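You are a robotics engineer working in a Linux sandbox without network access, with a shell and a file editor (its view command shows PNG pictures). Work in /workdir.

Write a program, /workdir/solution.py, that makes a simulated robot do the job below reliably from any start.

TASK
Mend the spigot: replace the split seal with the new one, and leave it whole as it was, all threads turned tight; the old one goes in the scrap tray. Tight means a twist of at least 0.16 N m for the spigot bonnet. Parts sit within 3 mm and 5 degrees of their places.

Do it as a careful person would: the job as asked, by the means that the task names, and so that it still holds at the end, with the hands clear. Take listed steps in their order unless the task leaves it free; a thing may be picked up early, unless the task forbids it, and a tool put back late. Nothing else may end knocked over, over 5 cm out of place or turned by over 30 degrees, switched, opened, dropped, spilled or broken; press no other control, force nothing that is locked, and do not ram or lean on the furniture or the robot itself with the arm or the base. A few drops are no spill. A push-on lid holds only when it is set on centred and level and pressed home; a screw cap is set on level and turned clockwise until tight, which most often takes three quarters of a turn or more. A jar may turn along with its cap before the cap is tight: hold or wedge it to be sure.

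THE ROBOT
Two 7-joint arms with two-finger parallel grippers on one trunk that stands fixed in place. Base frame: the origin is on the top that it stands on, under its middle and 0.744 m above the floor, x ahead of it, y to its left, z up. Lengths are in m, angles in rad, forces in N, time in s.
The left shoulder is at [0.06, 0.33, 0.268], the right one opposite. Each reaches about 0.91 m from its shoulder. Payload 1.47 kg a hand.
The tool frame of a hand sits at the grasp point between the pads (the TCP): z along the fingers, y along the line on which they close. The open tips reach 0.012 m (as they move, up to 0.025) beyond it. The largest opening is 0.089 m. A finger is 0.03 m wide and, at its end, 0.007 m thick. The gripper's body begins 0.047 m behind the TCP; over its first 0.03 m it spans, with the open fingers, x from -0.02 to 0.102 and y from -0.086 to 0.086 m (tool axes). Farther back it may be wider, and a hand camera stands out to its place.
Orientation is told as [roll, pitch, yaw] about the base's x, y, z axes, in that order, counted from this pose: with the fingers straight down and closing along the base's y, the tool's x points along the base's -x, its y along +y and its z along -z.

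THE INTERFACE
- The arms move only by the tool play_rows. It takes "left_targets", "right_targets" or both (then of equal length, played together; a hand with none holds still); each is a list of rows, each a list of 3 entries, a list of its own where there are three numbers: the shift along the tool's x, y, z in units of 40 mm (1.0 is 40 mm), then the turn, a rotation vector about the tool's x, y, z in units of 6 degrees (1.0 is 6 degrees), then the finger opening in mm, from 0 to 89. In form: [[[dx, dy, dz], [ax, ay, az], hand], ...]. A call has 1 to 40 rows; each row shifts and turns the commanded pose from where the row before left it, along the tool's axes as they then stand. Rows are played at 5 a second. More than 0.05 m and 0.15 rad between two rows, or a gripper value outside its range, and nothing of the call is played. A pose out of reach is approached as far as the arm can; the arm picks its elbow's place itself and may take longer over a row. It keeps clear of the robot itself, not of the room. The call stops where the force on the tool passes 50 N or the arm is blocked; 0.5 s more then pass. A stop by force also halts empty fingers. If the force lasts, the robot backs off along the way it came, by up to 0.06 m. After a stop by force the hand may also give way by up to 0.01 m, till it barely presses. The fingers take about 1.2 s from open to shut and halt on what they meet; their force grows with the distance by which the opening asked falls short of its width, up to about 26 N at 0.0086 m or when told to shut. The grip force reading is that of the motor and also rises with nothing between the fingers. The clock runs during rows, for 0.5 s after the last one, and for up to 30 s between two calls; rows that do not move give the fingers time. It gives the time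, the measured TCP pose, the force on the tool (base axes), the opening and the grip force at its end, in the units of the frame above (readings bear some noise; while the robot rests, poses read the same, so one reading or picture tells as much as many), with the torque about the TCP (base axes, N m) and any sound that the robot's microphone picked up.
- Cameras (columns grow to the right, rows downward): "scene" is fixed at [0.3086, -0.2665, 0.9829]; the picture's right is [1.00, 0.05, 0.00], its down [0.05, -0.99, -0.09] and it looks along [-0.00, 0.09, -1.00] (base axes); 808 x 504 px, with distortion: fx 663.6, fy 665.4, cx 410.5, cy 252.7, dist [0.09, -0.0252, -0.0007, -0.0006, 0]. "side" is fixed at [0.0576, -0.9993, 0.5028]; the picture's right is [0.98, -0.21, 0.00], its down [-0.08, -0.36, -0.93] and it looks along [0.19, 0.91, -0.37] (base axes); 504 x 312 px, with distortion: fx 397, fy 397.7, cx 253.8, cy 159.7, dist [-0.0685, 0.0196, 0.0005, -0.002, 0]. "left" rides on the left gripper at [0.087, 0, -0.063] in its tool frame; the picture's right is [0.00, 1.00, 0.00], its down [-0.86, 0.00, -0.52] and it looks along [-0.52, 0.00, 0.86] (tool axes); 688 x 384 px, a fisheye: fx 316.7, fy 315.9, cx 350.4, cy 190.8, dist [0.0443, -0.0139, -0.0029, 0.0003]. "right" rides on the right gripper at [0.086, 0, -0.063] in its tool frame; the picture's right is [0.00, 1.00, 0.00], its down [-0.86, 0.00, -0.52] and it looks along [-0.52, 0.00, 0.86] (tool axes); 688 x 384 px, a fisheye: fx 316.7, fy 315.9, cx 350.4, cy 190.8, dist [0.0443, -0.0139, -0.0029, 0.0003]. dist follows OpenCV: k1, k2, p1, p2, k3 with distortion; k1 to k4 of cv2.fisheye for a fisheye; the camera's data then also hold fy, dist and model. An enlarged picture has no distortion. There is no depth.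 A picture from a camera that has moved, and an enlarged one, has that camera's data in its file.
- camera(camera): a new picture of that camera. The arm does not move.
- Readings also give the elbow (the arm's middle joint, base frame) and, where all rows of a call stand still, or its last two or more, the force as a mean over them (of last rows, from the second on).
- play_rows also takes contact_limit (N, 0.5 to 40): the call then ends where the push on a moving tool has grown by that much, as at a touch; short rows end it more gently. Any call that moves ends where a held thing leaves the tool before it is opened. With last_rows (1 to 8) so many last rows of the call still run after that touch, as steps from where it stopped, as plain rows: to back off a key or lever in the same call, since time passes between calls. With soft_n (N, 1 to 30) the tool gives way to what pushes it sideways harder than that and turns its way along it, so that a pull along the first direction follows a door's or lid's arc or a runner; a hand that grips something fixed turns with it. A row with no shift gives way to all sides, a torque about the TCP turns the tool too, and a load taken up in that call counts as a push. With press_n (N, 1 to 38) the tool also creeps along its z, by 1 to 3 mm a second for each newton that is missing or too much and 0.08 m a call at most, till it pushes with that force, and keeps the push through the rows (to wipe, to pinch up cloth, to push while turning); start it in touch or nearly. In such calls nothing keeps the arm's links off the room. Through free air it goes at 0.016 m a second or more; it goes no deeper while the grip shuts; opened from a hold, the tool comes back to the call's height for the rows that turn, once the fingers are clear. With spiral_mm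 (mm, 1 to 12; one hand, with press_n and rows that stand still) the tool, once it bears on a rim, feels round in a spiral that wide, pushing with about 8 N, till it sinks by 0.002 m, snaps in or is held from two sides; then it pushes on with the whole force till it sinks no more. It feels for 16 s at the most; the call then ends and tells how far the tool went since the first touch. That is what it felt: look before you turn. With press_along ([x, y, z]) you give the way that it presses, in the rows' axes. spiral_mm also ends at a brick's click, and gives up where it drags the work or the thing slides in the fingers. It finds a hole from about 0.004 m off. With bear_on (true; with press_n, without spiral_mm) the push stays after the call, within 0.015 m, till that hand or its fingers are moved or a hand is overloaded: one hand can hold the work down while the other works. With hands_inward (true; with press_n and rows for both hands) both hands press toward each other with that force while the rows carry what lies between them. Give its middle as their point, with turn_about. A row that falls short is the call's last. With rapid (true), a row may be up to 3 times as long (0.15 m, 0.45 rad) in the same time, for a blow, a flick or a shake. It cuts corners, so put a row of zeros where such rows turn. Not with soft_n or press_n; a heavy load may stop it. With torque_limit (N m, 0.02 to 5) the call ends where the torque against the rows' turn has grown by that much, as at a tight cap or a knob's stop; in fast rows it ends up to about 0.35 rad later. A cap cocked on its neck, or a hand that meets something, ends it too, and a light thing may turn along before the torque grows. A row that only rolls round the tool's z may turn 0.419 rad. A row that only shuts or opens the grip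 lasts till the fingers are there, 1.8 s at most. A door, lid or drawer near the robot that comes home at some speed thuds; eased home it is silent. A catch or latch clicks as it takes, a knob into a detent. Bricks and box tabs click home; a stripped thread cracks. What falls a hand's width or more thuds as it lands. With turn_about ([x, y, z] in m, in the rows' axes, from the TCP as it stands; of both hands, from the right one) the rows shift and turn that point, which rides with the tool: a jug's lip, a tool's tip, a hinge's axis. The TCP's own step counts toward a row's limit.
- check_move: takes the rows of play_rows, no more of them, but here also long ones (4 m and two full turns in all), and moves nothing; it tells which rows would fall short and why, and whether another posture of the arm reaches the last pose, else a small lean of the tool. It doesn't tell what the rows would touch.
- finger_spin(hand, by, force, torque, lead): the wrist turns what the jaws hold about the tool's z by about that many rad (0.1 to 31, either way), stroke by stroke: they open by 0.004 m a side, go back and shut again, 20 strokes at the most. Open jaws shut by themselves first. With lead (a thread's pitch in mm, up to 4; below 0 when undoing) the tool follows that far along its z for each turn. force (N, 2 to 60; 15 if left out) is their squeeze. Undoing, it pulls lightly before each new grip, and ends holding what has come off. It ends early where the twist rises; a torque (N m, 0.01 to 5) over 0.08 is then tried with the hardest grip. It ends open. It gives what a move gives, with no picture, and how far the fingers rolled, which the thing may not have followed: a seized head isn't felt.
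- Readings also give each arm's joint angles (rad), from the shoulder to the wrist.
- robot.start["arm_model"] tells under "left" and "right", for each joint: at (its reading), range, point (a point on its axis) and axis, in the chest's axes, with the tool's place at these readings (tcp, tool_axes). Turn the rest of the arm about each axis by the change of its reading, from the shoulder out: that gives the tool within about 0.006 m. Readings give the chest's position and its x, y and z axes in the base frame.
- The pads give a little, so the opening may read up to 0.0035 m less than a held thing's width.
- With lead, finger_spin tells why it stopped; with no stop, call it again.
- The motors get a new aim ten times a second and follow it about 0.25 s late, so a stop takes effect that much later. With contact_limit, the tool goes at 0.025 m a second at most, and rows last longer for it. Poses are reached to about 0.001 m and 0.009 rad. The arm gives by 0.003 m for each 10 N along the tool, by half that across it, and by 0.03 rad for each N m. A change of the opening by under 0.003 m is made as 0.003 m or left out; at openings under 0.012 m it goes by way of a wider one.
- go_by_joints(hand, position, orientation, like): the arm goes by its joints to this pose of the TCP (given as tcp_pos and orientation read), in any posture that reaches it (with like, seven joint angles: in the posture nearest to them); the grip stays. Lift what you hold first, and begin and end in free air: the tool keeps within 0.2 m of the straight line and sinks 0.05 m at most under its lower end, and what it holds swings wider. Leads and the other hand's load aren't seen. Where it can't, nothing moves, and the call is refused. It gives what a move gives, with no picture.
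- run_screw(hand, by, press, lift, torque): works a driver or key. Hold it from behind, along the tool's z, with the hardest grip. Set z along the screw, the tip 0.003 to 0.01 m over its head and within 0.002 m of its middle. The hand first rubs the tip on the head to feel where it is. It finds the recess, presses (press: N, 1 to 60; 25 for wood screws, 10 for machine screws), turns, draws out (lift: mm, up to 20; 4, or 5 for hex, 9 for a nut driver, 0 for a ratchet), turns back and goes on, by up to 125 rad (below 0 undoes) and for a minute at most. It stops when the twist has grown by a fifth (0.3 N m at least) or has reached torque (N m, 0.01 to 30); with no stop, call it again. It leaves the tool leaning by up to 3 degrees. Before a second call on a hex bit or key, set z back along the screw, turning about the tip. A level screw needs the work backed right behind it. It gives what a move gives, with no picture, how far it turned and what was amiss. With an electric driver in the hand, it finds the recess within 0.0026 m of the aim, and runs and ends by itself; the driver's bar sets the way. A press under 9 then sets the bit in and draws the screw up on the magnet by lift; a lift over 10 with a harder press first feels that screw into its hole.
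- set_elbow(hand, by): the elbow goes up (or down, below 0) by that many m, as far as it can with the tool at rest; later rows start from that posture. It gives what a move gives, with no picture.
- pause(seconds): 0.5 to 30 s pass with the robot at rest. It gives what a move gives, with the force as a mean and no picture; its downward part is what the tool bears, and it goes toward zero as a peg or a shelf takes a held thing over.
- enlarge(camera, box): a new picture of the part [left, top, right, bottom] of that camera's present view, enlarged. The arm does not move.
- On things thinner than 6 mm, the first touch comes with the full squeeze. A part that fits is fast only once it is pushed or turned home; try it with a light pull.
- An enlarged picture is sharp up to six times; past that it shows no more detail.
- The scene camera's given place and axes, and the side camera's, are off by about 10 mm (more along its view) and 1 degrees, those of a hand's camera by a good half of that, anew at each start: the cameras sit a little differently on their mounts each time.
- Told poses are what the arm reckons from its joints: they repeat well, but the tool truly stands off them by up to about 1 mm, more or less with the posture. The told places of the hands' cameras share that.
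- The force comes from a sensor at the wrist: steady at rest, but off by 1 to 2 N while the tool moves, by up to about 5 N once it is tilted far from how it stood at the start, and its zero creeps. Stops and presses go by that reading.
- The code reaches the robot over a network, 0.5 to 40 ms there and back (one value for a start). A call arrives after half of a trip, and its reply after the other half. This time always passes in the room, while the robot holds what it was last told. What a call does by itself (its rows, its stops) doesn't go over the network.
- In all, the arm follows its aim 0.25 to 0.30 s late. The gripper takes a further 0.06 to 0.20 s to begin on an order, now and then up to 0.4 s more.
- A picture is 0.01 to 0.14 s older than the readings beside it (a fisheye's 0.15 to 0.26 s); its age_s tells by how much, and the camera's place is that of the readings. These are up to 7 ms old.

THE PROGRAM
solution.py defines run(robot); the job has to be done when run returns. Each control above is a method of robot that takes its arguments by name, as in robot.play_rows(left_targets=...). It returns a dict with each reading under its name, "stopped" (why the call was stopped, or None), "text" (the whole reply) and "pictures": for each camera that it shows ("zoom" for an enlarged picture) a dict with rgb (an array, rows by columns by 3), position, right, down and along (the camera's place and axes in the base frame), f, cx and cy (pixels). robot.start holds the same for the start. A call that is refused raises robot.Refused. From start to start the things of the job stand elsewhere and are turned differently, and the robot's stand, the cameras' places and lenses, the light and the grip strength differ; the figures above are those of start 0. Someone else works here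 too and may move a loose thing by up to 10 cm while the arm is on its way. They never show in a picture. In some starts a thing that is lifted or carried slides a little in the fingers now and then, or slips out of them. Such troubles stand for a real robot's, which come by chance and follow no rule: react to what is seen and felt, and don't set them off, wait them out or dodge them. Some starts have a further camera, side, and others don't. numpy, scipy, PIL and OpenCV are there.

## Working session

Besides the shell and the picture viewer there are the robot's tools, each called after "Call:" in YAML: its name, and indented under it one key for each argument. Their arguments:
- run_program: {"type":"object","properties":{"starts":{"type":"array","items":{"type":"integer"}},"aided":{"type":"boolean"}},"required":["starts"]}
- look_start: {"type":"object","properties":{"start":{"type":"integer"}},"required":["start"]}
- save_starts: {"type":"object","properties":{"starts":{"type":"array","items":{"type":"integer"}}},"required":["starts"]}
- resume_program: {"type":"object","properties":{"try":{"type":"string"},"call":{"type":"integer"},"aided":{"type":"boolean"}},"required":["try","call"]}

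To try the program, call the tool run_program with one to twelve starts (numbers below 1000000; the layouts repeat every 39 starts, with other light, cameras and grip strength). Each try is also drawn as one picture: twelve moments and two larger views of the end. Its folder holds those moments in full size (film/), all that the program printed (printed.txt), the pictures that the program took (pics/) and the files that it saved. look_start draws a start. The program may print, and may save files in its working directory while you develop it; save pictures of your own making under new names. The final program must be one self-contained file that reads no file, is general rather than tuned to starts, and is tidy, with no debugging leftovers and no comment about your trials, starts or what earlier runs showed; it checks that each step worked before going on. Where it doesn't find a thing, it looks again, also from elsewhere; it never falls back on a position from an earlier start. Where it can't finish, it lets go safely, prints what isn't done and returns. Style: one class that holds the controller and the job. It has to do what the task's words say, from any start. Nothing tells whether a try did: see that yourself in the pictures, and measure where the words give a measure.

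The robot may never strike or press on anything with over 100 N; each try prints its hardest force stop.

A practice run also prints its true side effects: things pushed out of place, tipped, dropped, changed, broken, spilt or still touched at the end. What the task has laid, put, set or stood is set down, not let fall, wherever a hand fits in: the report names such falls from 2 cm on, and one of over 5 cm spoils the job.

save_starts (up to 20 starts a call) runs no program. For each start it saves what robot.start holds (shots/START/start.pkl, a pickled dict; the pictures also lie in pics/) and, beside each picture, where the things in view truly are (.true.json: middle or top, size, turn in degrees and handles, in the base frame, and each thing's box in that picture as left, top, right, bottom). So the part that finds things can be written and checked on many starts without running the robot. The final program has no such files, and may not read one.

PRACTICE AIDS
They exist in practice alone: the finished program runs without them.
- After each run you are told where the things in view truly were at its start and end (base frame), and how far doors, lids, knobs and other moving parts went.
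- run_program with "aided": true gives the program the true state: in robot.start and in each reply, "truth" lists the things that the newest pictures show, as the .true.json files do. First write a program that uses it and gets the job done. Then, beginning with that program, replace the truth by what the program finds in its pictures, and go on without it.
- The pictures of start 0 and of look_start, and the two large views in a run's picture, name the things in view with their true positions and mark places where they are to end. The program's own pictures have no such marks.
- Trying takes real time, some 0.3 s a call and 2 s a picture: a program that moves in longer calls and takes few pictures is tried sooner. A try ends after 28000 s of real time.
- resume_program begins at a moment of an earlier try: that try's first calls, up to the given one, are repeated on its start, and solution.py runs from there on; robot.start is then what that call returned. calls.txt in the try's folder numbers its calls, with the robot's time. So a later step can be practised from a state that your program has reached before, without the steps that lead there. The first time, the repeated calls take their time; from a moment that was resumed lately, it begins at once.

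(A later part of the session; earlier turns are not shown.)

```bash
cd /workdir; mkdir -p tmp; cat > tmp/sheet.py <<'E'
import pickle, json, glob, numpy as np, cv2
for s in range(39):
    th={}
    for f in glob.glob(f'shots/{s}/pics/*.true.json'):
        for t in json.load(open(f))['things']: th[t['name']]=t
    d=pickle.load(open(f'shots/{s}/start.pkl','rb'))
    print(s, list(d['pictures']), d['left_tcp_pos'], d['right_tcp_pos'], d['pictures']['scene']['position'], d['chest position'])
    for n,t in th.items(): print('    ',n,t.get('centre',t.get('top')),t['size'],t['yaw'],t.get('tilt'))
for k in range(0,39,6):
    ims=[]
    for s in range(k,k+6):
        if s<39:
            im=cv2.imread(f'shots/{s}/pics/000_scene.png'); im=cv2.resize(im,(808,504))
        else: im=np.zeros((504,808,3),np.uint8)
        cv2.putText(im,str(s),(10,30),0,1,(0,0,255),2); ims.append(im)
    cv2.imwrite(f'tmp/sheet{k//6}.png',np.vstack([np.hstack(ims[i:i+2]) for i in (0,2,4)]))
E
python3 tmp/sheet.py
```

```text
0 ['scene', 'right', 'left', 'side'] [0.3173, -0.0429, 0.416] [0.3422, -0.5124, 0.4127] [ 0.3086 -0.2665  0.9829] [0.0001, 0.0002, 0.2679]
     new seal [0.325, -0.323, 0.018] [0.022, 0.022, 0.043] 71.0 0
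     spigot bonnet [0.26, -0.196, 0.1] [0.04, 0.04, 0.062] -81.0 0
     scrap tray [0.201, -0.321, 0.0] [0.08, 0.1] -156.0 None
     leaflet [0.498, -0.128, 0.129] [0.42, 0.193, 0.265] -63.0 0
     portion ring [0.38, 0.118, 0.003] [0.03, 0.03, 0.014] -81.0 0
1 ['scene', 'right', 'left', 'side'] [0.3886, -0.0499, 0.3351] [0.3561, -0.5359, 0.3385] [ 0.4757 -0.4541  1.0677] [0.0, 0.0001, 0.2681]
     new seal [0.574, -0.661, 0.021] [0.022, 0.022, 0.043] 75.0 0
     spigot bonnet [0.456, -0.573, 0.103] [0.04, 0.04, 0.062] -60.0 0
     scrap tray [0.334, -0.513, 0.011] [0.09, 0.11, 0.022] -50.0 0
     syrup server [0.335, -0.065, 0.05] [0.124, 0.124, 0.1] -60.0 0
     pump plunger [0.476, -0.128, 0.052] [0.028, 0.028, 0.104] -60.0 0
     pump cylinder [0.34, 0.087, 0.051] [0.044, 0.044, 0.102] -60.0 0
     leaflet [0.585, 0.079, 0.133] [0.42, 0.193, 0.265] -60.0 0
     collar nut [0.392, -0.183, 0.011] [0.056, 0.056, 0.023] -60.0 0
     valve ball [0.217, -0.111, 0.013] [0.013, 0.013, 0.013] -60.0 0
     pump head [0.315, -0.25, 0.015] [0.046, 0.095, 0.03] 30.0 0
     ball rest [0.227, -0.128, 0.004] [0.076, 0.032, 0.008] -60.0 0
     pump spring [0.293, 0.147, 0.022] [0.026, 0.025, 0.044] -60.0 0
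     portion ring [0.458, -0.237, 0.007] [0.03, 0.03, 0.014] -60.0 0
     server lid [0.201, 0.047, 0.015] [0.118, 0.118, 0.03] -60.0 0
2 ['scene', 'right', 'left', 'side'] [0.4626, -0.0175, 0.3502] [0.3475, -0.4053, 0.3306] [ 0.3515 -0.1078  0.9818] [-0.0001, 0.0001, 0.268]
     new seal [0.161, -0.214, 0.02] [0.022, 0.022, 0.043] -161.0 0
     spigot bonnet [0.244, -0.174, 0.102] [0.04, 0.04, 0.062] -83.0 0
     scrap tray [0.186, -0.033, 0.009] [0.09, 0.11, 0.022] -84.0 0
     leaflet [0.459, -0.143, 0.131] [0.42, 0.193, 0.265] -81.0 0
     portion ring [0.379, 0.134, 0.005] [0.03, 0.03, 0.014] -83.0 0
     pump plunger [0.438, 0.226, 0.05] [0.028, 0.028, 0.104] -83.0 0
     collar nut [0.34, 0.21, 0.01] [0.056, 0.056, 0.023] -83.0 0
3 ['scene', 'right', 'left', 'side'] [0.3156, -0.0508, 0.3884] [0.0686, -0.7301, 0.3046] [ 0.3342 -0.2627  1.0341] [-0.0, -0.0, 0.2681]
     new seal [0.18, -0.458, 0.015] [0.022, 0.022, 0.043] -168.0 0
     spigot bonnet [0.216, -0.295, 0.096] [0.04, 0.04, 0.062] -92.0 0
     scrap tray [0.181, -0.127, 0.004] [0.09, 0.11, 0.022] -56.0 0
     portion ring [0.395, -0.011, 0.0] [0.03, 0.03, 0.014] -92.0 0
     pump head [0.267, 0.054, 0.008] [0.046, 0.095, 0.03] -2.0 0
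     collar nut [0.368, 0.07, 0.005] [0.056, 0.056, 0.023] -92.0 0
     leaflet [0.46, -0.267, 0.126] [0.42, 0.193, 0.265] -93.0 0
     pump plunger [0.468, 0.072, 0.045] [0.028, 0.028, 0.104] -92.0 0
     syrup server [0.382, 0.2, 0.043] [0.124, 0.124, 0.1] -92.0 0
4 ['scene', 'right', 'left', 'side'] [0.3867, -0.0644, 0.3392] [0.3681, -0.5236, 0.328] [ 0.1885 -0.2111  1.0395] [-0.0, 0.0001, 0.268]
     new seal [0.27, -0.339, 0.022] [0.022, 0.022, 0.043] -75.0 0
     spigot bonnet [0.222, -0.247, 0.103] [0.04, 0.04, 0.062] -90.0 0
     scrap tray [0.16, -0.128, 0.011] [0.09, 0.11, 0.022] -52.0 0
     leaflet [0.551, -0.23, 0.133] [0.42, 0.193, 0.265] -94.0 0
     portion ring [0.391, 0.044, 0.007] [0.03, 0.03, 0.014] -90.0 0
     pump plunger [0.46, 0.13, 0.052] [0.028, 0.028, 0.104] -90.0 0
     collar nut [0.36, 0.124, 0.012] [0.056, 0.056, 0.023] -90.0 0
     pump head [0.26, 0.104, 0.015] [0.046, 0.095, 0.03] 0.0 0
     syrup server [0.369, 0.254, 0.05] [0.124, 0.124, 0.1] -90.0 0
5 ['scene', 'right', 'left', 'side'] [0.3901, -0.0316, 0.3285] [0.0686, -0.7304, 0.3795] [ 0.3837 -0.283   1.0644] [0.0, 0.0, 0.268]
     new seal [0.177, -0.435, 0.012] [0.022, 0.022, 0.043] -20.0 0
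     spigot bonnet [0.206, -0.263, 0.093] [0.04, 0.04, 0.062] -96.0 0
     scrap tray [0.304, -0.104, 0.001] [0.09, 0.11, 0.022] -68.0 0
     pump plunger [0.482, 0.086, 0.042] [0.028, 0.028, 0.104] -96.0 0
     portion ring [0.404, 0.009, -0.003] [0.03, 0.03, 0.014] -96.0 0
     collar nut [0.382, 0.091, 0.002] [0.056, 0.056, 0.023] -96.0 0
     pump head [0.28, 0.082, 0.005] [0.046, 0.095, 0.03] -6.0 0
     syrup server [0.405, 0.22, 0.04] [0.124, 0.124, 0.1] -96.0 0
     leaflet [0.692, 0.191, 0.123] [0.42, 0.193, 0.265] -96.0 0
     valve ball [0.282, 0.252, 0.003] [0.013, 0.013, 0.013] -96.0 0
     ball rest [0.28, 0.232, -0.006] [0.076, 0.032, 0.008] -96.0 0
6 ['scene', 'right', 'left', 'side'] [0.3188, -0.0316, 0.3974] [0.3905, -0.5324, 0.3992] [ 0.1652 -0.0719  1.006 ] [-0.0002, -0.0001, 0.2681]
     new seal [0.333, -0.341, 0.014] [0.022, 0.022, 0.043] 120.0 0
     spigot bonnet [0.201, -0.242, 0.096] [0.04, 0.04, 0.062] -86.0 0
     scrap tray [0.129, -0.114, 0.003] [0.09, 0.11, 0.022] -54.0 0
     leaflet [0.47, -0.203, 0.125] [0.42, 0.193, 0.265] -92.0 0
     portion ring [0.353, 0.058, -0.001] [0.03, 0.03, 0.014] -86.0 0
     pump plunger [0.417, 0.147, 0.044] [0.028, 0.028, 0.104] -86.0 0
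     collar nut [0.318, 0.136, 0.004] [0.056, 0.056, 0.023] -86.0 0
     pump head [0.219, 0.11, 0.007] [0.046, 0.095, 0.03] 4.0 0
7 ['scene', 'right', 'left', 'side'] [0.3164, -0.0497, 0.4157] [0.3526, -0.5354, 0.3333] [-0.1622 -0.0428  1.3323] [0.0, 0.0001, 0.2682]
     new seal [0.174, -0.233, 0.018] [0.022, 0.022, 0.043] 88.0 0
     spigot bonnet [0.246, -0.176, 0.1] [0.04, 0.04, 0.062] -85.0 0
     scrap tray [0.271, 0.014, 0.008] [0.09, 0.11, 0.022] -92.0 0
     leaflet [0.517, -0.128, 0.129] [0.42, 0.193, 0.265] -97.0 0
8 ['scene', 'right', 'left', 'side'] [0.3185, -0.0345, 0.4167] [0.3718, -0.5215, 0.3078] [-0.0663  0.2242  0.8617] [0.0001, 0.0001, 0.268]
     new seal [0.085, -0.216, 0.019] [0.022, 0.022, 0.043] 42.0 0
     spigot bonnet [0.162, -0.242, 0.101] [0.04, 0.04, 0.062] -99.0 0
     scrap tray [0.117, -0.069, 0.002] [0.08, 0.1] 64.0 None
     leaflet [0.416, -0.266, 0.13] [0.42, 0.193, 0.265] -94.0 0
     portion ring [0.374, 0.018, 0.005] [0.03, 0.03, 0.014] -99.0 0
     pump plunger [0.457, 0.091, 0.05] [0.028, 0.028, 0.104] -99.0 0
     collar nut [0.357, 0.102, 0.009] [0.056, 0.056, 0.023] -99.0 0
     pump head [0.255, 0.098, 0.013] [0.046, 0.095, 0.03] -9.0 0
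9 ['scene', 'right', 'left', 'side'] [0.3187, -0.0373, 0.4075] [0.3658, -0.526, 0.3256] [-2.410e-02  4.000e-04  9.626e-01] [-0.0, 0.0, 0.2681]
     new seal [0.233, -0.286, 0.015] [0.022, 0.022, 0.043] -69.0 0
     spigot bonnet [0.192, -0.144, 0.097] [0.04, 0.04, 0.062] -81.0 0
     scrap tray [0.257, 0.045, 0.004] [0.09, 0.11, 0.022] -77.0 0
     leaflet [0.493, -0.083, 0.126] [0.42, 0.193, 0.265] -78.0 0
10 ['scene', 'right', 'left', 'side'] [0.3193, -0.0296, 0.413] [0.3582, -0.5315, 0.3262] [-0.1071 -0.1296  1.0064] [-0.0, 0.0002, 0.2679]
     new seal [0.233, -0.119, 0.015] [0.022, 0.022, 0.043] 19.0 0
     spigot bonnet [0.198, -0.212, 0.097] [0.04, 0.04, 0.062] -82.0 0
     scrap tray [0.07, -0.124, -0.003] [0.08, 0.1] 106.0 None
     leaflet [0.458, -0.165, 0.126] [0.42, 0.193, 0.265] -88.0 0
     portion ring [0.328, 0.098, 0.0] [0.03, 0.03, 0.014] -82.0 0
     pump plunger [0.386, 0.191, 0.045] [0.028, 0.028, 0.104] -82.0 0
11 ['scene', 'right', 'left', 'side'] [0.3849, -0.0732, 0.3698] [0.3335, -0.5188, 0.365] [ 0.1173 -0.0656  1.0294] [-0.0001, -0.0001, 0.2682]
     new seal [0.221, -0.031, 0.017] [0.022, 0.022, 0.043] 26.0 0
     spigot bonnet [0.244, -0.142, 0.099] [0.04, 0.04, 0.062] -79.0 0
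     scrap tray [0.305, -0.259, 0.007] [0.09, 0.11, 0.022] -165.0 0
     leaflet [0.526, -0.062, 0.128] [0.42, 0.193, 0.265] -91.0 0
     portion ring [0.353, 0.176, 0.003] [0.03, 0.03, 0.014] -79.0 0
12 ['scene', 'right', 'left', 'side'] [0.3196, -0.0255, 0.3801] [0.1862, -0.7106, 0.3461] [ 0.1827 -0.1903  1.05  ] [0.0, 0.0002, 0.2679]
     new seal [0.249, -0.344, 0.019] [0.022, 0.022, 0.043] 51.0 0
     spigot bonnet [0.235, -0.241, 0.101] [0.04, 0.04, 0.062] -92.0 0
     scrap tray [0.224, -0.078, 0.008] [0.09, 0.11, 0.022] -118.0 0
     leaflet [0.461, -0.211, 0.13] [0.42, 0.193, 0.265] -99.0 0
     portion ring [0.413, 0.044, 0.004] [0.03, 0.03, 0.014] -92.0 0
     pump head [0.285, 0.108, 0.012] [0.046, 0.095, 0.03] -2.0 0
     collar nut [0.386, 0.125, 0.009] [0.056, 0.056, 0.023] -92.0 0
     pump plunger [0.486, 0.127, 0.049] [0.028, 0.028, 0.104] -92.0 0
     syrup server [0.399, 0.255, 0.047] [0.124, 0.124, 0.1] -92.0 0
13 ['scene', 'right', 'left', 'side'] [0.3184, -0.0372, 0.417] [0.4016, -0.4531, 0.314] [-0.1319 -0.1434  1.314 ] [-0.0, -0.0001, 0.2682]
     new seal [0.287, -0.223, 0.019] [0.022, 0.022, 0.043] 140.0 0
     spigot bonnet [0.263, -0.124, 0.101] [0.04, 0.04, 0.062] -77.0 0
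     scrap tray [0.226, 0.002, 0.009] [0.09, 0.11, 0.022] -53.0 0
     leaflet [0.499, -0.053, 0.13] [0.42, 0.193, 0.265] -84.0 0
14 ['scene', 'right', 'left', 'side'] [0.4627, -0.0122, 0.3209] [0.411, -0.4914, 0.3263] [ 0.114  -0.042   0.9852] [0.0, 0.0001, 0.268]
     new seal [0.207, -0.233, 0.02] [0.022, 0.022, 0.043] -113.0 0
     spigot bonnet [0.257, -0.168, 0.102] [0.04, 0.04, 0.062] -83.0 0
     scrap tray [0.188, -0.001, 0.009] [0.09, 0.11, 0.022] -51.0 0
     leaflet [0.503, -0.098, 0.131] [0.42, 0.193, 0.265] -86.0 0
     portion ring [0.388, 0.141, 0.005] [0.03, 0.03, 0.014] -83.0 0
     pump plunger [0.446, 0.235, 0.05] [0.028, 0.028, 0.104] -83.0 0
     collar nut [0.348, 0.217, 0.01] [0.056, 0.056, 0.023] -83.0 0
     pump head [0.251, 0.184, 0.013] [0.046, 0.095, 0.03] 7.0 0
15 ['scene', 'right', 'left', 'side'] [0.3197, -0.0265, 0.4034] [0.0684, -0.7305, 0.3396] [ 0.3455 -0.5407  1.0587] [0.0, -0.0001, 0.268]
     new seal [0.195, -0.352, 0.021] [0.022, 0.022, 0.043] -144.0 0
     spigot bonnet [0.18, -0.177, 0.103] [0.04, 0.04, 0.062] -93.0 0
     scrap tray [0.127, -0.004, 0.011] [0.09, 0.11, 0.022] -108.0 0
     leaflet [0.473, -0.154, 0.132] [0.42, 0.193, 0.265] -91.0 0
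     portion ring [0.363, 0.105, 0.007] [0.03, 0.03, 0.014] -93.0 0
     pump plunger [0.436, 0.187, 0.052] [0.028, 0.028, 0.104] -93.0 0
     collar nut [0.336, 0.187, 0.011] [0.056, 0.056, 0.023] -93.0 0
     pump head [0.235, 0.171, 0.015] [0.046, 0.095, 0.03] -3.0 0
16 ['scene', 'right', 'left', 'side'] [0.3188, -0.0323, 0.4125] [0.4359, -0.4672, 0.3286] [-0.195   0.0583  1.3033] [0.0, -0.0002, 0.268]
     new seal [0.098, -0.217, 0.021] [0.022, 0.022, 0.043] -151.0 0
     spigot bonnet [0.169, -0.242, 0.103] [0.04, 0.04, 0.062] -102.0 0
     scrap tray [0.243, -0.088, 0.011] [0.09, 0.11, 0.022] -104.0 0
     leaflet [0.401, -0.258, 0.132] [0.42, 0.193, 0.265] -100.0 0
     portion ring [0.394, 0.008, 0.007] [0.03, 0.03, 0.014] -102.0 0
     pump plunger [0.48, 0.077, 0.052] [0.028, 0.028, 0.104] -102.0 0
     pump head [0.279, 0.093, 0.015] [0.046, 0.095, 0.03] -12.0 0
     collar nut [0.381, 0.092, 0.011] [0.056, 0.056, 0.023] -102.0 0
17 ['scene', 'right', 'left', 'side'] [0.3672, 0.4959, 0.3247] [0.3903, 0.0314, 0.3108] [0.8143 0.4887 1.1907] [0.0, 0.0, 0.268]
     new seal [0.61, 0.804, 0.019] [0.022, 0.022, 0.043] -143.0 0
     spigot bonnet [0.513, 0.854, 0.101] [0.04, 0.04, 0.062] 146.0 0
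     scrap tray [0.448, 0.992, 0.001] [0.08, 0.1] -48.0 None
     leaflet [0.684, 0.212, 0.13] [0.42, 0.193, 0.265] 146.0 0
     pump plunger [0.691, 0.446, 0.049] [0.028, 0.028, 0.104] 146.0 0
     portion ring [0.659, 0.552, 0.004] [0.03, 0.03, 0.014] 146.0 0
18 ['scene', 'right', 'left', 'side'] [0.3857, -0.0677, 0.33] [0.3386, -0.4587, 0.3443] [0.1914 0.0282 0.9739] [-0.0, 0.0, 0.268]
     new seal [0.171, -0.269, 0.013] [0.022, 0.022, 0.043] 108.0 0
     spigot bonnet [0.191, -0.166, 0.095] [0.04, 0.04, 0.062] -95.0 0
     scrap tray [0.23, 0.02, 0.002] [0.09, 0.11, 0.022] -78.0 0
     leaflet [0.449, -0.161, 0.124] [0.42, 0.193, 0.265] -96.0 0
     portion ring [0.383, 0.11, -0.002] [0.03, 0.03, 0.014] -95.0 0
     pump plunger [0.46, 0.189, 0.043] [0.028, 0.028, 0.104] -95.0 0
     collar nut [0.36, 0.192, 0.003] [0.056, 0.056, 0.023] -95.0 0
     pump head [0.259, 0.181, 0.006] [0.046, 0.095, 0.03] -5.0 0
19 ['scene', 'right', 'left', 'side'] [0.5019, -0.0157, 0.3056] [0.3344, -0.4166, 0.3599] [-0.1404 -0.03    1.2557] [-0.0002, 0.0002, 0.2681]
     new seal [0.335, -0.231, 0.015] [0.022, 0.022, 0.043] 8.0 0
     spigot bonnet [0.228, -0.18, 0.097] [0.04, 0.04, 0.062] -93.0 0
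     scrap tray [0.305, -0.003, 0.004] [0.09, 0.11, 0.022] -94.0 0
     leaflet [0.691, 0.297, 0.126] [0.42, 0.193, 0.265] -93.0 0
     pump plunger [0.486, 0.182, 0.045] [0.028, 0.028, 0.104] -93.0 0
     portion ring [0.412, 0.101, 0.0] [0.03, 0.03, 0.014] -93.0 0
     collar nut [0.386, 0.182, 0.005] [0.056, 0.056, 0.023] -93.0 0
     pump head [0.285, 0.167, 0.008] [0.046, 0.095, 0.03] -3.0 0
     syrup server [0.403, 0.311, 0.043] [0.124, 0.124, 0.1] -93.0 0
20 ['scene', 'right', 'left', 'side'] [0.3169, -0.0481, 0.3825] [0.4377, -0.4532, 0.4087] [ 0.0807 -0.1031  0.9978] [0.0, -0.0001, 0.2678]
     new seal [0.234, -0.289, 0.02] [0.022, 0.022, 0.043] 48.0 0
     spigot bonnet [0.246, -0.185, 0.102] [0.04, 0.04, 0.062] -88.0 0
     scrap tray [0.21, -0.01, 0.01] [0.09, 0.11, 0.022] -107.0 0
     portion ring [0.406, 0.111, 0.006] [0.03, 0.03, 0.014] -88.0 0
     leaflet [0.611, -0.174, 0.132] [0.42, 0.193, 0.265] -88.0 0
     pump head [0.275, 0.167, 0.014] [0.046, 0.095, 0.03] 2.0 0
     collar nut [0.374, 0.19, 0.01] [0.056, 0.056, 0.023] -88.0 0
21 ['scene', 'right', 'left', 'side'] [0.384, -0.0771, 0.3648] [0.3465, -0.4402, 0.3906] [ 0.0447 -0.1429  1.0185] [-0.0001, 0.0, 0.2677]
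     new seal [0.089, -0.121, 0.013] [0.022, 0.022, 0.043] 76.0 0
     spigot bonnet [0.18, -0.14, 0.094] [0.04, 0.04, 0.062] -84.0 0
     scrap tray [0.214, 0.03, 0.002] [0.09, 0.11, 0.022] -64.0 0
     leaflet [0.431, -0.085, 0.124] [0.42, 0.193, 0.265] -89.0 0
     portion ring [0.319, 0.166, -0.002] [0.03, 0.03, 0.014] -84.0 0
22 ['scene', 'right', 'left', 'side'] [0.3904, -0.0269, 0.3895] [0.3843, -0.4626, 0.3244] [ 0.0546 -0.1911  1.01  ] [0.0, 0.0001, 0.2681]
     new seal [0.203, -0.098, 0.016] [0.022, 0.022, 0.043] 17.0 0
     spigot bonnet [0.26, -0.17, 0.098] [0.04, 0.04, 0.062] -86.0 0
     scrap tray [0.177, -0.01, 0.006] [0.09, 0.11, 0.022] -97.0 0
     leaflet [0.555, -0.125, 0.127] [0.42, 0.193, 0.265] -85.0 0
     portion ring [0.41, 0.131, 0.002] [0.03, 0.03, 0.014] -86.0 0
     pump plunger [0.474, 0.221, 0.047] [0.028, 0.028, 0.104] -86.0 0
     collar nut [0.374, 0.209, 0.006] [0.056, 0.056, 0.023] -86.0 0
23 ['scene', 'right', 'left', 'side'] [0.3195, -0.0243, 0.4179] [0.377, -0.5376, 0.3362] [ 0.3745 -0.3867  1.0589] [0.0001, 0.0001, 0.2681]
     new seal [0.22, -0.273, 0.02] [0.022, 0.022, 0.043] -19.0 0
     spigot bonnet [0.212, -0.157, 0.102] [0.04, 0.04, 0.062] -84.0 0
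     scrap tray [0.272, -0.024, 0.01] [0.09, 0.11, 0.022] -113.0 0
     leaflet [0.544, -0.098, 0.132] [0.42, 0.193, 0.265] -97.0 0
     portion ring [0.351, 0.149, 0.006] [0.03, 0.03, 0.014] -84.0 0
24 ['scene', 'right', 'left', 'side'] [0.4623, -0.0011, 0.3725] [0.386, -0.5197, 0.3676] [ 0.1811 -0.1129  1.0371] [0.0001, 0.0002, 0.2679]
     new seal [0.261, -0.307, 0.015] [0.022, 0.022, 0.043] 156.0 0
     spigot bonnet [0.243, -0.145, 0.097] [0.04, 0.04, 0.062] -82.0 0
     scrap tray [0.149, -0.202, -0.003] [0.08, 0.1] 16.0 None
     leaflet [0.47, -0.108, 0.126] [0.42, 0.193, 0.265] -83.0 0
     portion ring [0.369, 0.167, 0.0] [0.03, 0.03, 0.014] -82.0 0
     pump plunger [0.425, 0.261, 0.045] [0.028, 0.028, 0.104] -82.0 0
25 ['scene', 'right', 'left', 'side'] [0.3868, -0.0605, 0.3195] [0.3477, -0.4962, 0.3662] [ 0.1692 -0.1539  1.0099] [-0.0, -0.0001, 0.2679]
     new seal [0.173, -0.278, 0.018] [0.022, 0.022, 0.043] -54.0 0
     spigot bonnet [0.208, -0.178, 0.1] [0.04, 0.04, 0.062] -92.0 0
     scrap tray [0.133, -0.052, 0.008] [0.09, 0.11, 0.022] -108.0 0
     leaflet [0.445, -0.181, 0.129] [0.42, 0.193, 0.265] -93.0 0
     portion ring [0.388, 0.105, 0.004] [0.03, 0.03, 0.014] -92.0 0
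     pump plunger [0.461, 0.188, 0.049] [0.028, 0.028, 0.104] -92.0 0
     collar nut [0.361, 0.187, 0.008] [0.056, 0.056, 0.023] -92.0 0
     pump head [0.261, 0.17, 0.012] [0.046, 0.095, 0.03] -2.0 0
26 ['scene', 'right', 'left', 'side'] [0.4622, -0.0188, 0.3284] [0.3312, -0.4037, 0.3593] [0.1897 0.0949 0.9552] [-0.0, 0.0, 0.2679]
     new seal [0.292, -0.325, 0.018] [0.022, 0.022, 0.043] 91.0 0
     spigot bonnet [0.237, -0.173, 0.1] [0.04, 0.04, 0.062] -87.0 0
     scrap tray [0.112, -0.106, 0.0] [0.08, 0.1] 68.0 None
     leaflet [0.491, -0.146, 0.129] [0.42, 0.193, 0.265] -77.0 0
     portion ring [0.39, 0.126, 0.003] [0.03, 0.03, 0.014] -87.0 0
     pump plunger [0.455, 0.215, 0.048] [0.028, 0.028, 0.104] -87.0 0
     collar nut [0.356, 0.204, 0.008] [0.056, 0.056, 0.023] -87.0 0
     pump head [0.257, 0.179, 0.011] [0.046, 0.095, 0.03] 3.0 0
27 ['scene', 'right', 'left', 'side'] [0.392, -0.0171, 0.4094] [0.3563, -0.4396, 0.3407] [-0.03    0.0042  0.9713] [0.0, -0.0, 0.2681]
     new seal [0.201, -0.278, 0.021] [0.022, 0.022, 0.043] 38.0 0
     spigot bonnet [0.231, -0.166, 0.103] [0.04, 0.04, 0.062] -86.0 0
     scrap tray [0.157, -0.043, 0.003] [0.08, 0.1] 119.0 None
     leaflet [0.465, -0.131, 0.132] [0.42, 0.193, 0.265] -99.0 0
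     portion ring [0.379, 0.136, 0.006] [0.03, 0.03, 0.014] -86.0 0
     pump plunger [0.442, 0.226, 0.051] [0.028, 0.028, 0.104] -86.0 0
28 ['scene', 'right', 'left', 'side'] [0.4623, -0.0213, 0.3184] [0.3833, -0.5127, 0.3613] [ 0.0577 -0.1315  1.3826] [-0.0, 0.0001, 0.2681]
     new seal [0.124, -0.19, 0.019] [0.022, 0.022, 0.043] -34.0 0
     spigot bonnet [0.206, -0.243, 0.101] [0.04, 0.04, 0.062] -96.0 0
     scrap tray [0.185, -0.092, 0.009] [0.09, 0.11, 0.022] -82.0 0
     pump plunger [0.482, 0.106, 0.05] [0.028, 0.028, 0.104] -96.0 0
     portion ring [0.404, 0.029, 0.005] [0.03, 0.03, 0.014] -96.0 0
     leaflet [0.692, 0.211, 0.13] [0.42, 0.193, 0.265] -96.0 0
     collar nut [0.382, 0.111, 0.009] [0.056, 0.056, 0.023] -96.0 0
     pump head [0.281, 0.101, 0.013] [0.046, 0.095, 0.03] -6.0 0
     syrup server [0.405, 0.24, 0.048] [0.124, 0.124, 0.1] -96.0 0
     valve ball [0.278, 0.232, 0.011] [0.013, 0.013, 0.013] -96.0 0
29 ['scene', 'right', 'left', 'side'] [0.3872, -0.0572, 0.3233] [0.3641, -0.4508, 0.3702] [-0.0075  0.0559  0.9882] [-0.0, 0.0, 0.2678]
     new seal [0.119, -0.159, 0.02] [0.022, 0.022, 0.043] -130.0 0
     spigot bonnet [0.168, -0.202, 0.102] [0.04, 0.04, 0.062] -101.0 0
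     scrap tray [0.195, -0.049, 0.01] [0.09, 0.11, 0.022] -67.0 0
     leaflet [0.526, -0.236, 0.131] [0.42, 0.193, 0.265] -113.0 0
     portion ring [0.39, 0.05, 0.006] [0.03, 0.03, 0.014] -101.0 0
     pump plunger [0.475, 0.121, 0.051] [0.028, 0.028, 0.104] -101.0 0
     collar nut [0.376, 0.135, 0.01] [0.056, 0.056, 0.023] -101.0 0
     pump head [0.274, 0.134, 0.014] [0.046, 0.095, 0.03] -11.0 0
     syrup server [0.41, 0.26, 0.049] [0.124, 0.124, 0.1] -101.0 0
30 ['scene', 'right', 'left', 'side'] [0.3841, -0.0749, 0.3474] [0.0681, -0.7305, 0.3828] [ 0.0635 -0.6406  0.9978] [0.0, 0.0003, 0.268]
     new seal [0.197, -0.461, 0.02] [0.022, 0.022, 0.043] 109.0 0
     spigot bonnet [0.29, -0.38, 0.102] [0.04, 0.04, 0.062] -77.0 0
     scrap tray [0.337, -0.219, 0.01] [0.09, 0.11, 0.022] -100.0 0
     pump plunger [0.436, 0.041, 0.051] [0.028, 0.028, 0.104] -77.0 0
     portion ring [0.388, -0.058, 0.006] [0.03, 0.03, 0.014] -77.0 0
     collar nut [0.34, 0.013, 0.01] [0.056, 0.056, 0.023] -77.0 0
     pump head [0.247, -0.03, 0.014] [0.046, 0.095, 0.03] 13.0 0
     leaflet [0.601, 0.208, 0.131] [0.42, 0.193, 0.265] -77.0 0
     syrup server [0.32, 0.141, 0.049] [0.124, 0.124, 0.1] -77.0 0
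     valve ball [0.194, 0.132, 0.012] [0.013, 0.013, 0.013] -77.0 0
     ball rest [0.198, 0.113, 0.003] [0.076, 0.032, 0.008] -77.0 0
31 ['scene', 'right', 'left', 'side'] [0.463, -0.0099, 0.3603] [0.3757, -0.5192, 0.3489] [ 0.1729 -0.3116  1.0232] [0.0001, -0.0001, 0.2679]
     new seal [0.315, -0.287, 0.02] [0.022, 0.022, 0.043] -106.0 0
     spigot bonnet [0.23, -0.175, 0.102] [0.04, 0.04, 0.062] -83.0 0
     scrap tray [0.18, -0.054, 0.002] [0.08, 0.1] 123.0 None
     leaflet [0.449, -0.143, 0.131] [0.42, 0.193, 0.265] -81.0 0
     portion ring [0.361, 0.135, 0.005] [0.03, 0.03, 0.014] -83.0 0
     pump plunger [0.419, 0.228, 0.05] [0.028, 0.028, 0.104] -83.0 0
     collar nut [0.321, 0.21, 0.01] [0.056, 0.056, 0.023] -83.0 0
32 ['scene', 'right', 'left', 'side'] [0.4629, -0.0082, 0.312] [0.2653, -0.4118, 0.3083] [ 0.2262 -0.5497  1.002 ] [0.0001, -0.0001, 0.2681]
     new seal [0.558, -0.582, 0.019] [0.022, 0.022, 0.043] -75.0 0
     spigot bonnet [0.441, -0.46, 0.101] [0.04, 0.04, 0.062] -52.0 0
     scrap tray [0.395, -0.304, 0.008] [0.09, 0.11, 0.022] -55.0 0
     pump plunger [0.396, -0.017, 0.049] [0.028, 0.028, 0.104] -52.0 0
     leaflet [0.63, -0.257, 0.13] [0.42, 0.193, 0.265] -52.0 0
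     portion ring [0.394, -0.127, 0.004] [0.03, 0.03, 0.014] -52.0 0
     collar nut [0.321, -0.083, 0.009] [0.056, 0.056, 0.023] -52.0 0
     syrup server [0.248, 0.026, 0.047] [0.124, 0.124, 0.1] -52.0 0
     pump head [0.255, -0.16, 0.012] [0.046, 0.095, 0.03] 38.0 0
     pump cylinder [0.23, 0.177, 0.048] [0.044, 0.044, 0.102] -52.0 0
     valve ball [0.138, -0.036, 0.01] [0.013, 0.013, 0.013] -52.0 0
     ball rest [0.15, -0.052, 0.001] [0.076, 0.032, 0.008] -52.0 0
33 ['scene', 'right', 'left', 'side'] [0.3885, -0.0459, 0.3133] [0.3318, -0.5079, 0.3179] [ 0.3401 -0.6228  0.9946] [0.0001, 0.0, 0.2679]
     new seal [0.545, -0.573, 0.015] [0.022, 0.022, 0.043] 87.0 0
     spigot bonnet [0.482, -0.434, 0.097] [0.04, 0.04, 0.062] -48.0 0
     scrap tray [0.376, -0.281, 0.004] [0.09, 0.11, 0.022] -76.0 0
     pump plunger [0.41, 0.006, 0.045] [0.028, 0.028, 0.104] -48.0 0
     collar nut [0.339, -0.065, 0.005] [0.056, 0.056, 0.023] -48.0 0
     syrup server [0.26, 0.038, 0.043] [0.124, 0.124, 0.1] -48.0 0
     portion ring [0.415, -0.104, 0.0] [0.03, 0.03, 0.014] -48.0 0
     pump head [0.278, -0.146, 0.008] [0.046, 0.095, 0.03] 42.0 0
     leaflet [0.704, -0.231, 0.126] [0.42, 0.193, 0.265] -49.0 0
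     valve ball [0.153, -0.03, 0.006] [0.013, 0.013, 0.013] -48.0 0
     ball rest [0.167, -0.045, -0.003] [0.076, 0.032, 0.008] -48.0 0
     pump cylinder [0.232, 0.189, 0.044] [0.044, 0.044, 0.102] -48.0 0
34 ['scene', 'right', 'left', 'side'] [0.3847, -0.0728, 0.3857] [0.2946, -0.4457, 0.3989] [ 0.0036 -0.0434  0.9647] [-0.0001, 0.0001, 0.2682]
     new seal [0.259, -0.342, 0.015] [0.022, 0.022, 0.043] 163.0 0
     spigot bonnet [0.216, -0.221, 0.097] [0.04, 0.04, 0.062] -96.0 0
     scrap tray [0.148, -0.12, -0.002] [0.08, 0.1] 120.0 None
     leaflet [0.562, -0.214, 0.126] [0.42, 0.193, 0.265] -88.0 0
     portion ring [0.417, 0.048, 0.001] [0.03, 0.03, 0.014] -96.0 0
     pump plunger [0.496, 0.125, 0.046] [0.028, 0.028, 0.104] -96.0 0
     collar nut [0.396, 0.131, 0.005] [0.056, 0.056, 0.023] -96.0 0
     pump head [0.295, 0.123, 0.009] [0.046, 0.095, 0.03] -6.0 0
35 ['scene', 'right', 'left', 'side'] [0.3167, -0.0478, 0.4062] [0.4118, -0.4748, 0.3278] [-0.0179 -0.0198  0.944 ] [-0.0002, -0.0001, 0.2679]
     new seal [0.241, -0.322, 0.019] [0.022, 0.022, 0.043] -128.0 0
     spigot bonnet [0.267, -0.224, 0.101] [0.04, 0.04, 0.062] -84.0 0
     scrap tray [0.149, -0.117, 0.009] [0.09, 0.11, 0.022] -96.0 0
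     leaflet [0.515, -0.202, 0.13] [0.42, 0.193, 0.265] -84.0 0
     portion ring [0.408, 0.081, 0.005] [0.03, 0.03, 0.014] -84.0 0
     pump head [0.272, 0.129, 0.013] [0.046, 0.095, 0.03] 6.0 0
     collar nut [0.37, 0.158, 0.009] [0.056, 0.056, 0.023] -84.0 0
36 ['scene', 'right', 'left', 'side'] [0.3871, -0.0588, 0.3187] [0.369, -0.5237, 0.3246] [-0.0321 -0.0286  0.9693] [-0.0, 0.0001, 0.2681]
     new seal [0.19, -0.291, 0.018] [0.022, 0.022, 0.043] -70.0 0
     spigot bonnet [0.241, -0.147, 0.1] [0.04, 0.04, 0.062] -81.0 0
     scrap tray [0.146, 0.009, 0.008] [0.09, 0.11, 0.022] -57.0 0
     leaflet [0.539, -0.081, 0.129] [0.42, 0.193, 0.265] -75.0 0
     portion ring [0.365, 0.165, 0.004] [0.03, 0.03, 0.014] -81.0 0
     pump plunger [0.421, 0.26, 0.049] [0.028, 0.028, 0.104] -81.0 0
     collar nut [0.323, 0.24, 0.008] [0.056, 0.056, 0.023] -81.0 0
     pump head [0.227, 0.205, 0.012] [0.046, 0.095, 0.03] 9.0 0
37 ['scene', 'right', 'left', 'side'] [0.3893, -0.0428, 0.3189] [0.3813, -0.4181, 0.3175] [-0.0608  0.0533  0.9667] [0.0, -0.0, 0.268]
     new seal [0.28, -0.309, 0.014] [0.022, 0.022, 0.043] -169.0 0
     spigot bonnet [0.174, -0.231, 0.096] [0.04, 0.04, 0.062] -101.0 0
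     scrap tray [0.053, -0.186, -0.004] [0.08, 0.1] 142.0 None
     leaflet [0.7, 0.176, 0.125] [0.42, 0.193, 0.265] -101.0 0
     portion ring [0.396, 0.021, -0.001] [0.03, 0.03, 0.014] -101.0 0
     pump plunger [0.481, 0.091, 0.044] [0.028, 0.028, 0.104] -101.0 0
     collar nut [0.382, 0.105, 0.004] [0.056, 0.056, 0.023] -101.0 0
     pump head [0.28, 0.105, 0.007] [0.046, 0.095, 0.03] -11.0 0
     syrup server [0.417, 0.231, 0.042] [0.124, 0.124, 0.1] -101.0 0
     valve ball [0.29, 0.235, 0.005] [0.013, 0.013, 0.013] -101.0 0
     ball rest [0.294, 0.255, -0.004] [0.076, 0.032, 0.008] -101.0 0
38 ['scene', 'right', 'left', 'side'] [0.3155, -0.0556, 0.3962] [0.4291, -0.4465, 0.3829] [-0.0684 -0.0438  0.9553] [0.0001, -0.0, 0.2682]
     new seal [0.35, -0.234, 0.018] [0.022, 0.022, 0.043] 49.0 0
     spigot bonnet [0.184, -0.22, 0.099] [0.04, 0.04, 0.062] -101.0 0
     scrap tray [0.315, -0.063, 0.007] [0.09, 0.11, 0.022] -98.0 0
     leaflet [0.515, -0.26, 0.129] [0.42, 0.193, 0.265] -90.0 0
     portion ring [0.405, 0.034, 0.003] [0.03, 0.03, 0.014] -101.0 0
     pump head [0.288, 0.117, 0.011] [0.046, 0.095, 0.03] -11.0 0
     collar nut [0.39, 0.118, 0.008] [0.056, 0.056, 0.023] -101.0 0
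     pump plunger [0.489, 0.104, 0.048] [0.028, 0.028, 0.104] -101.0 0
```

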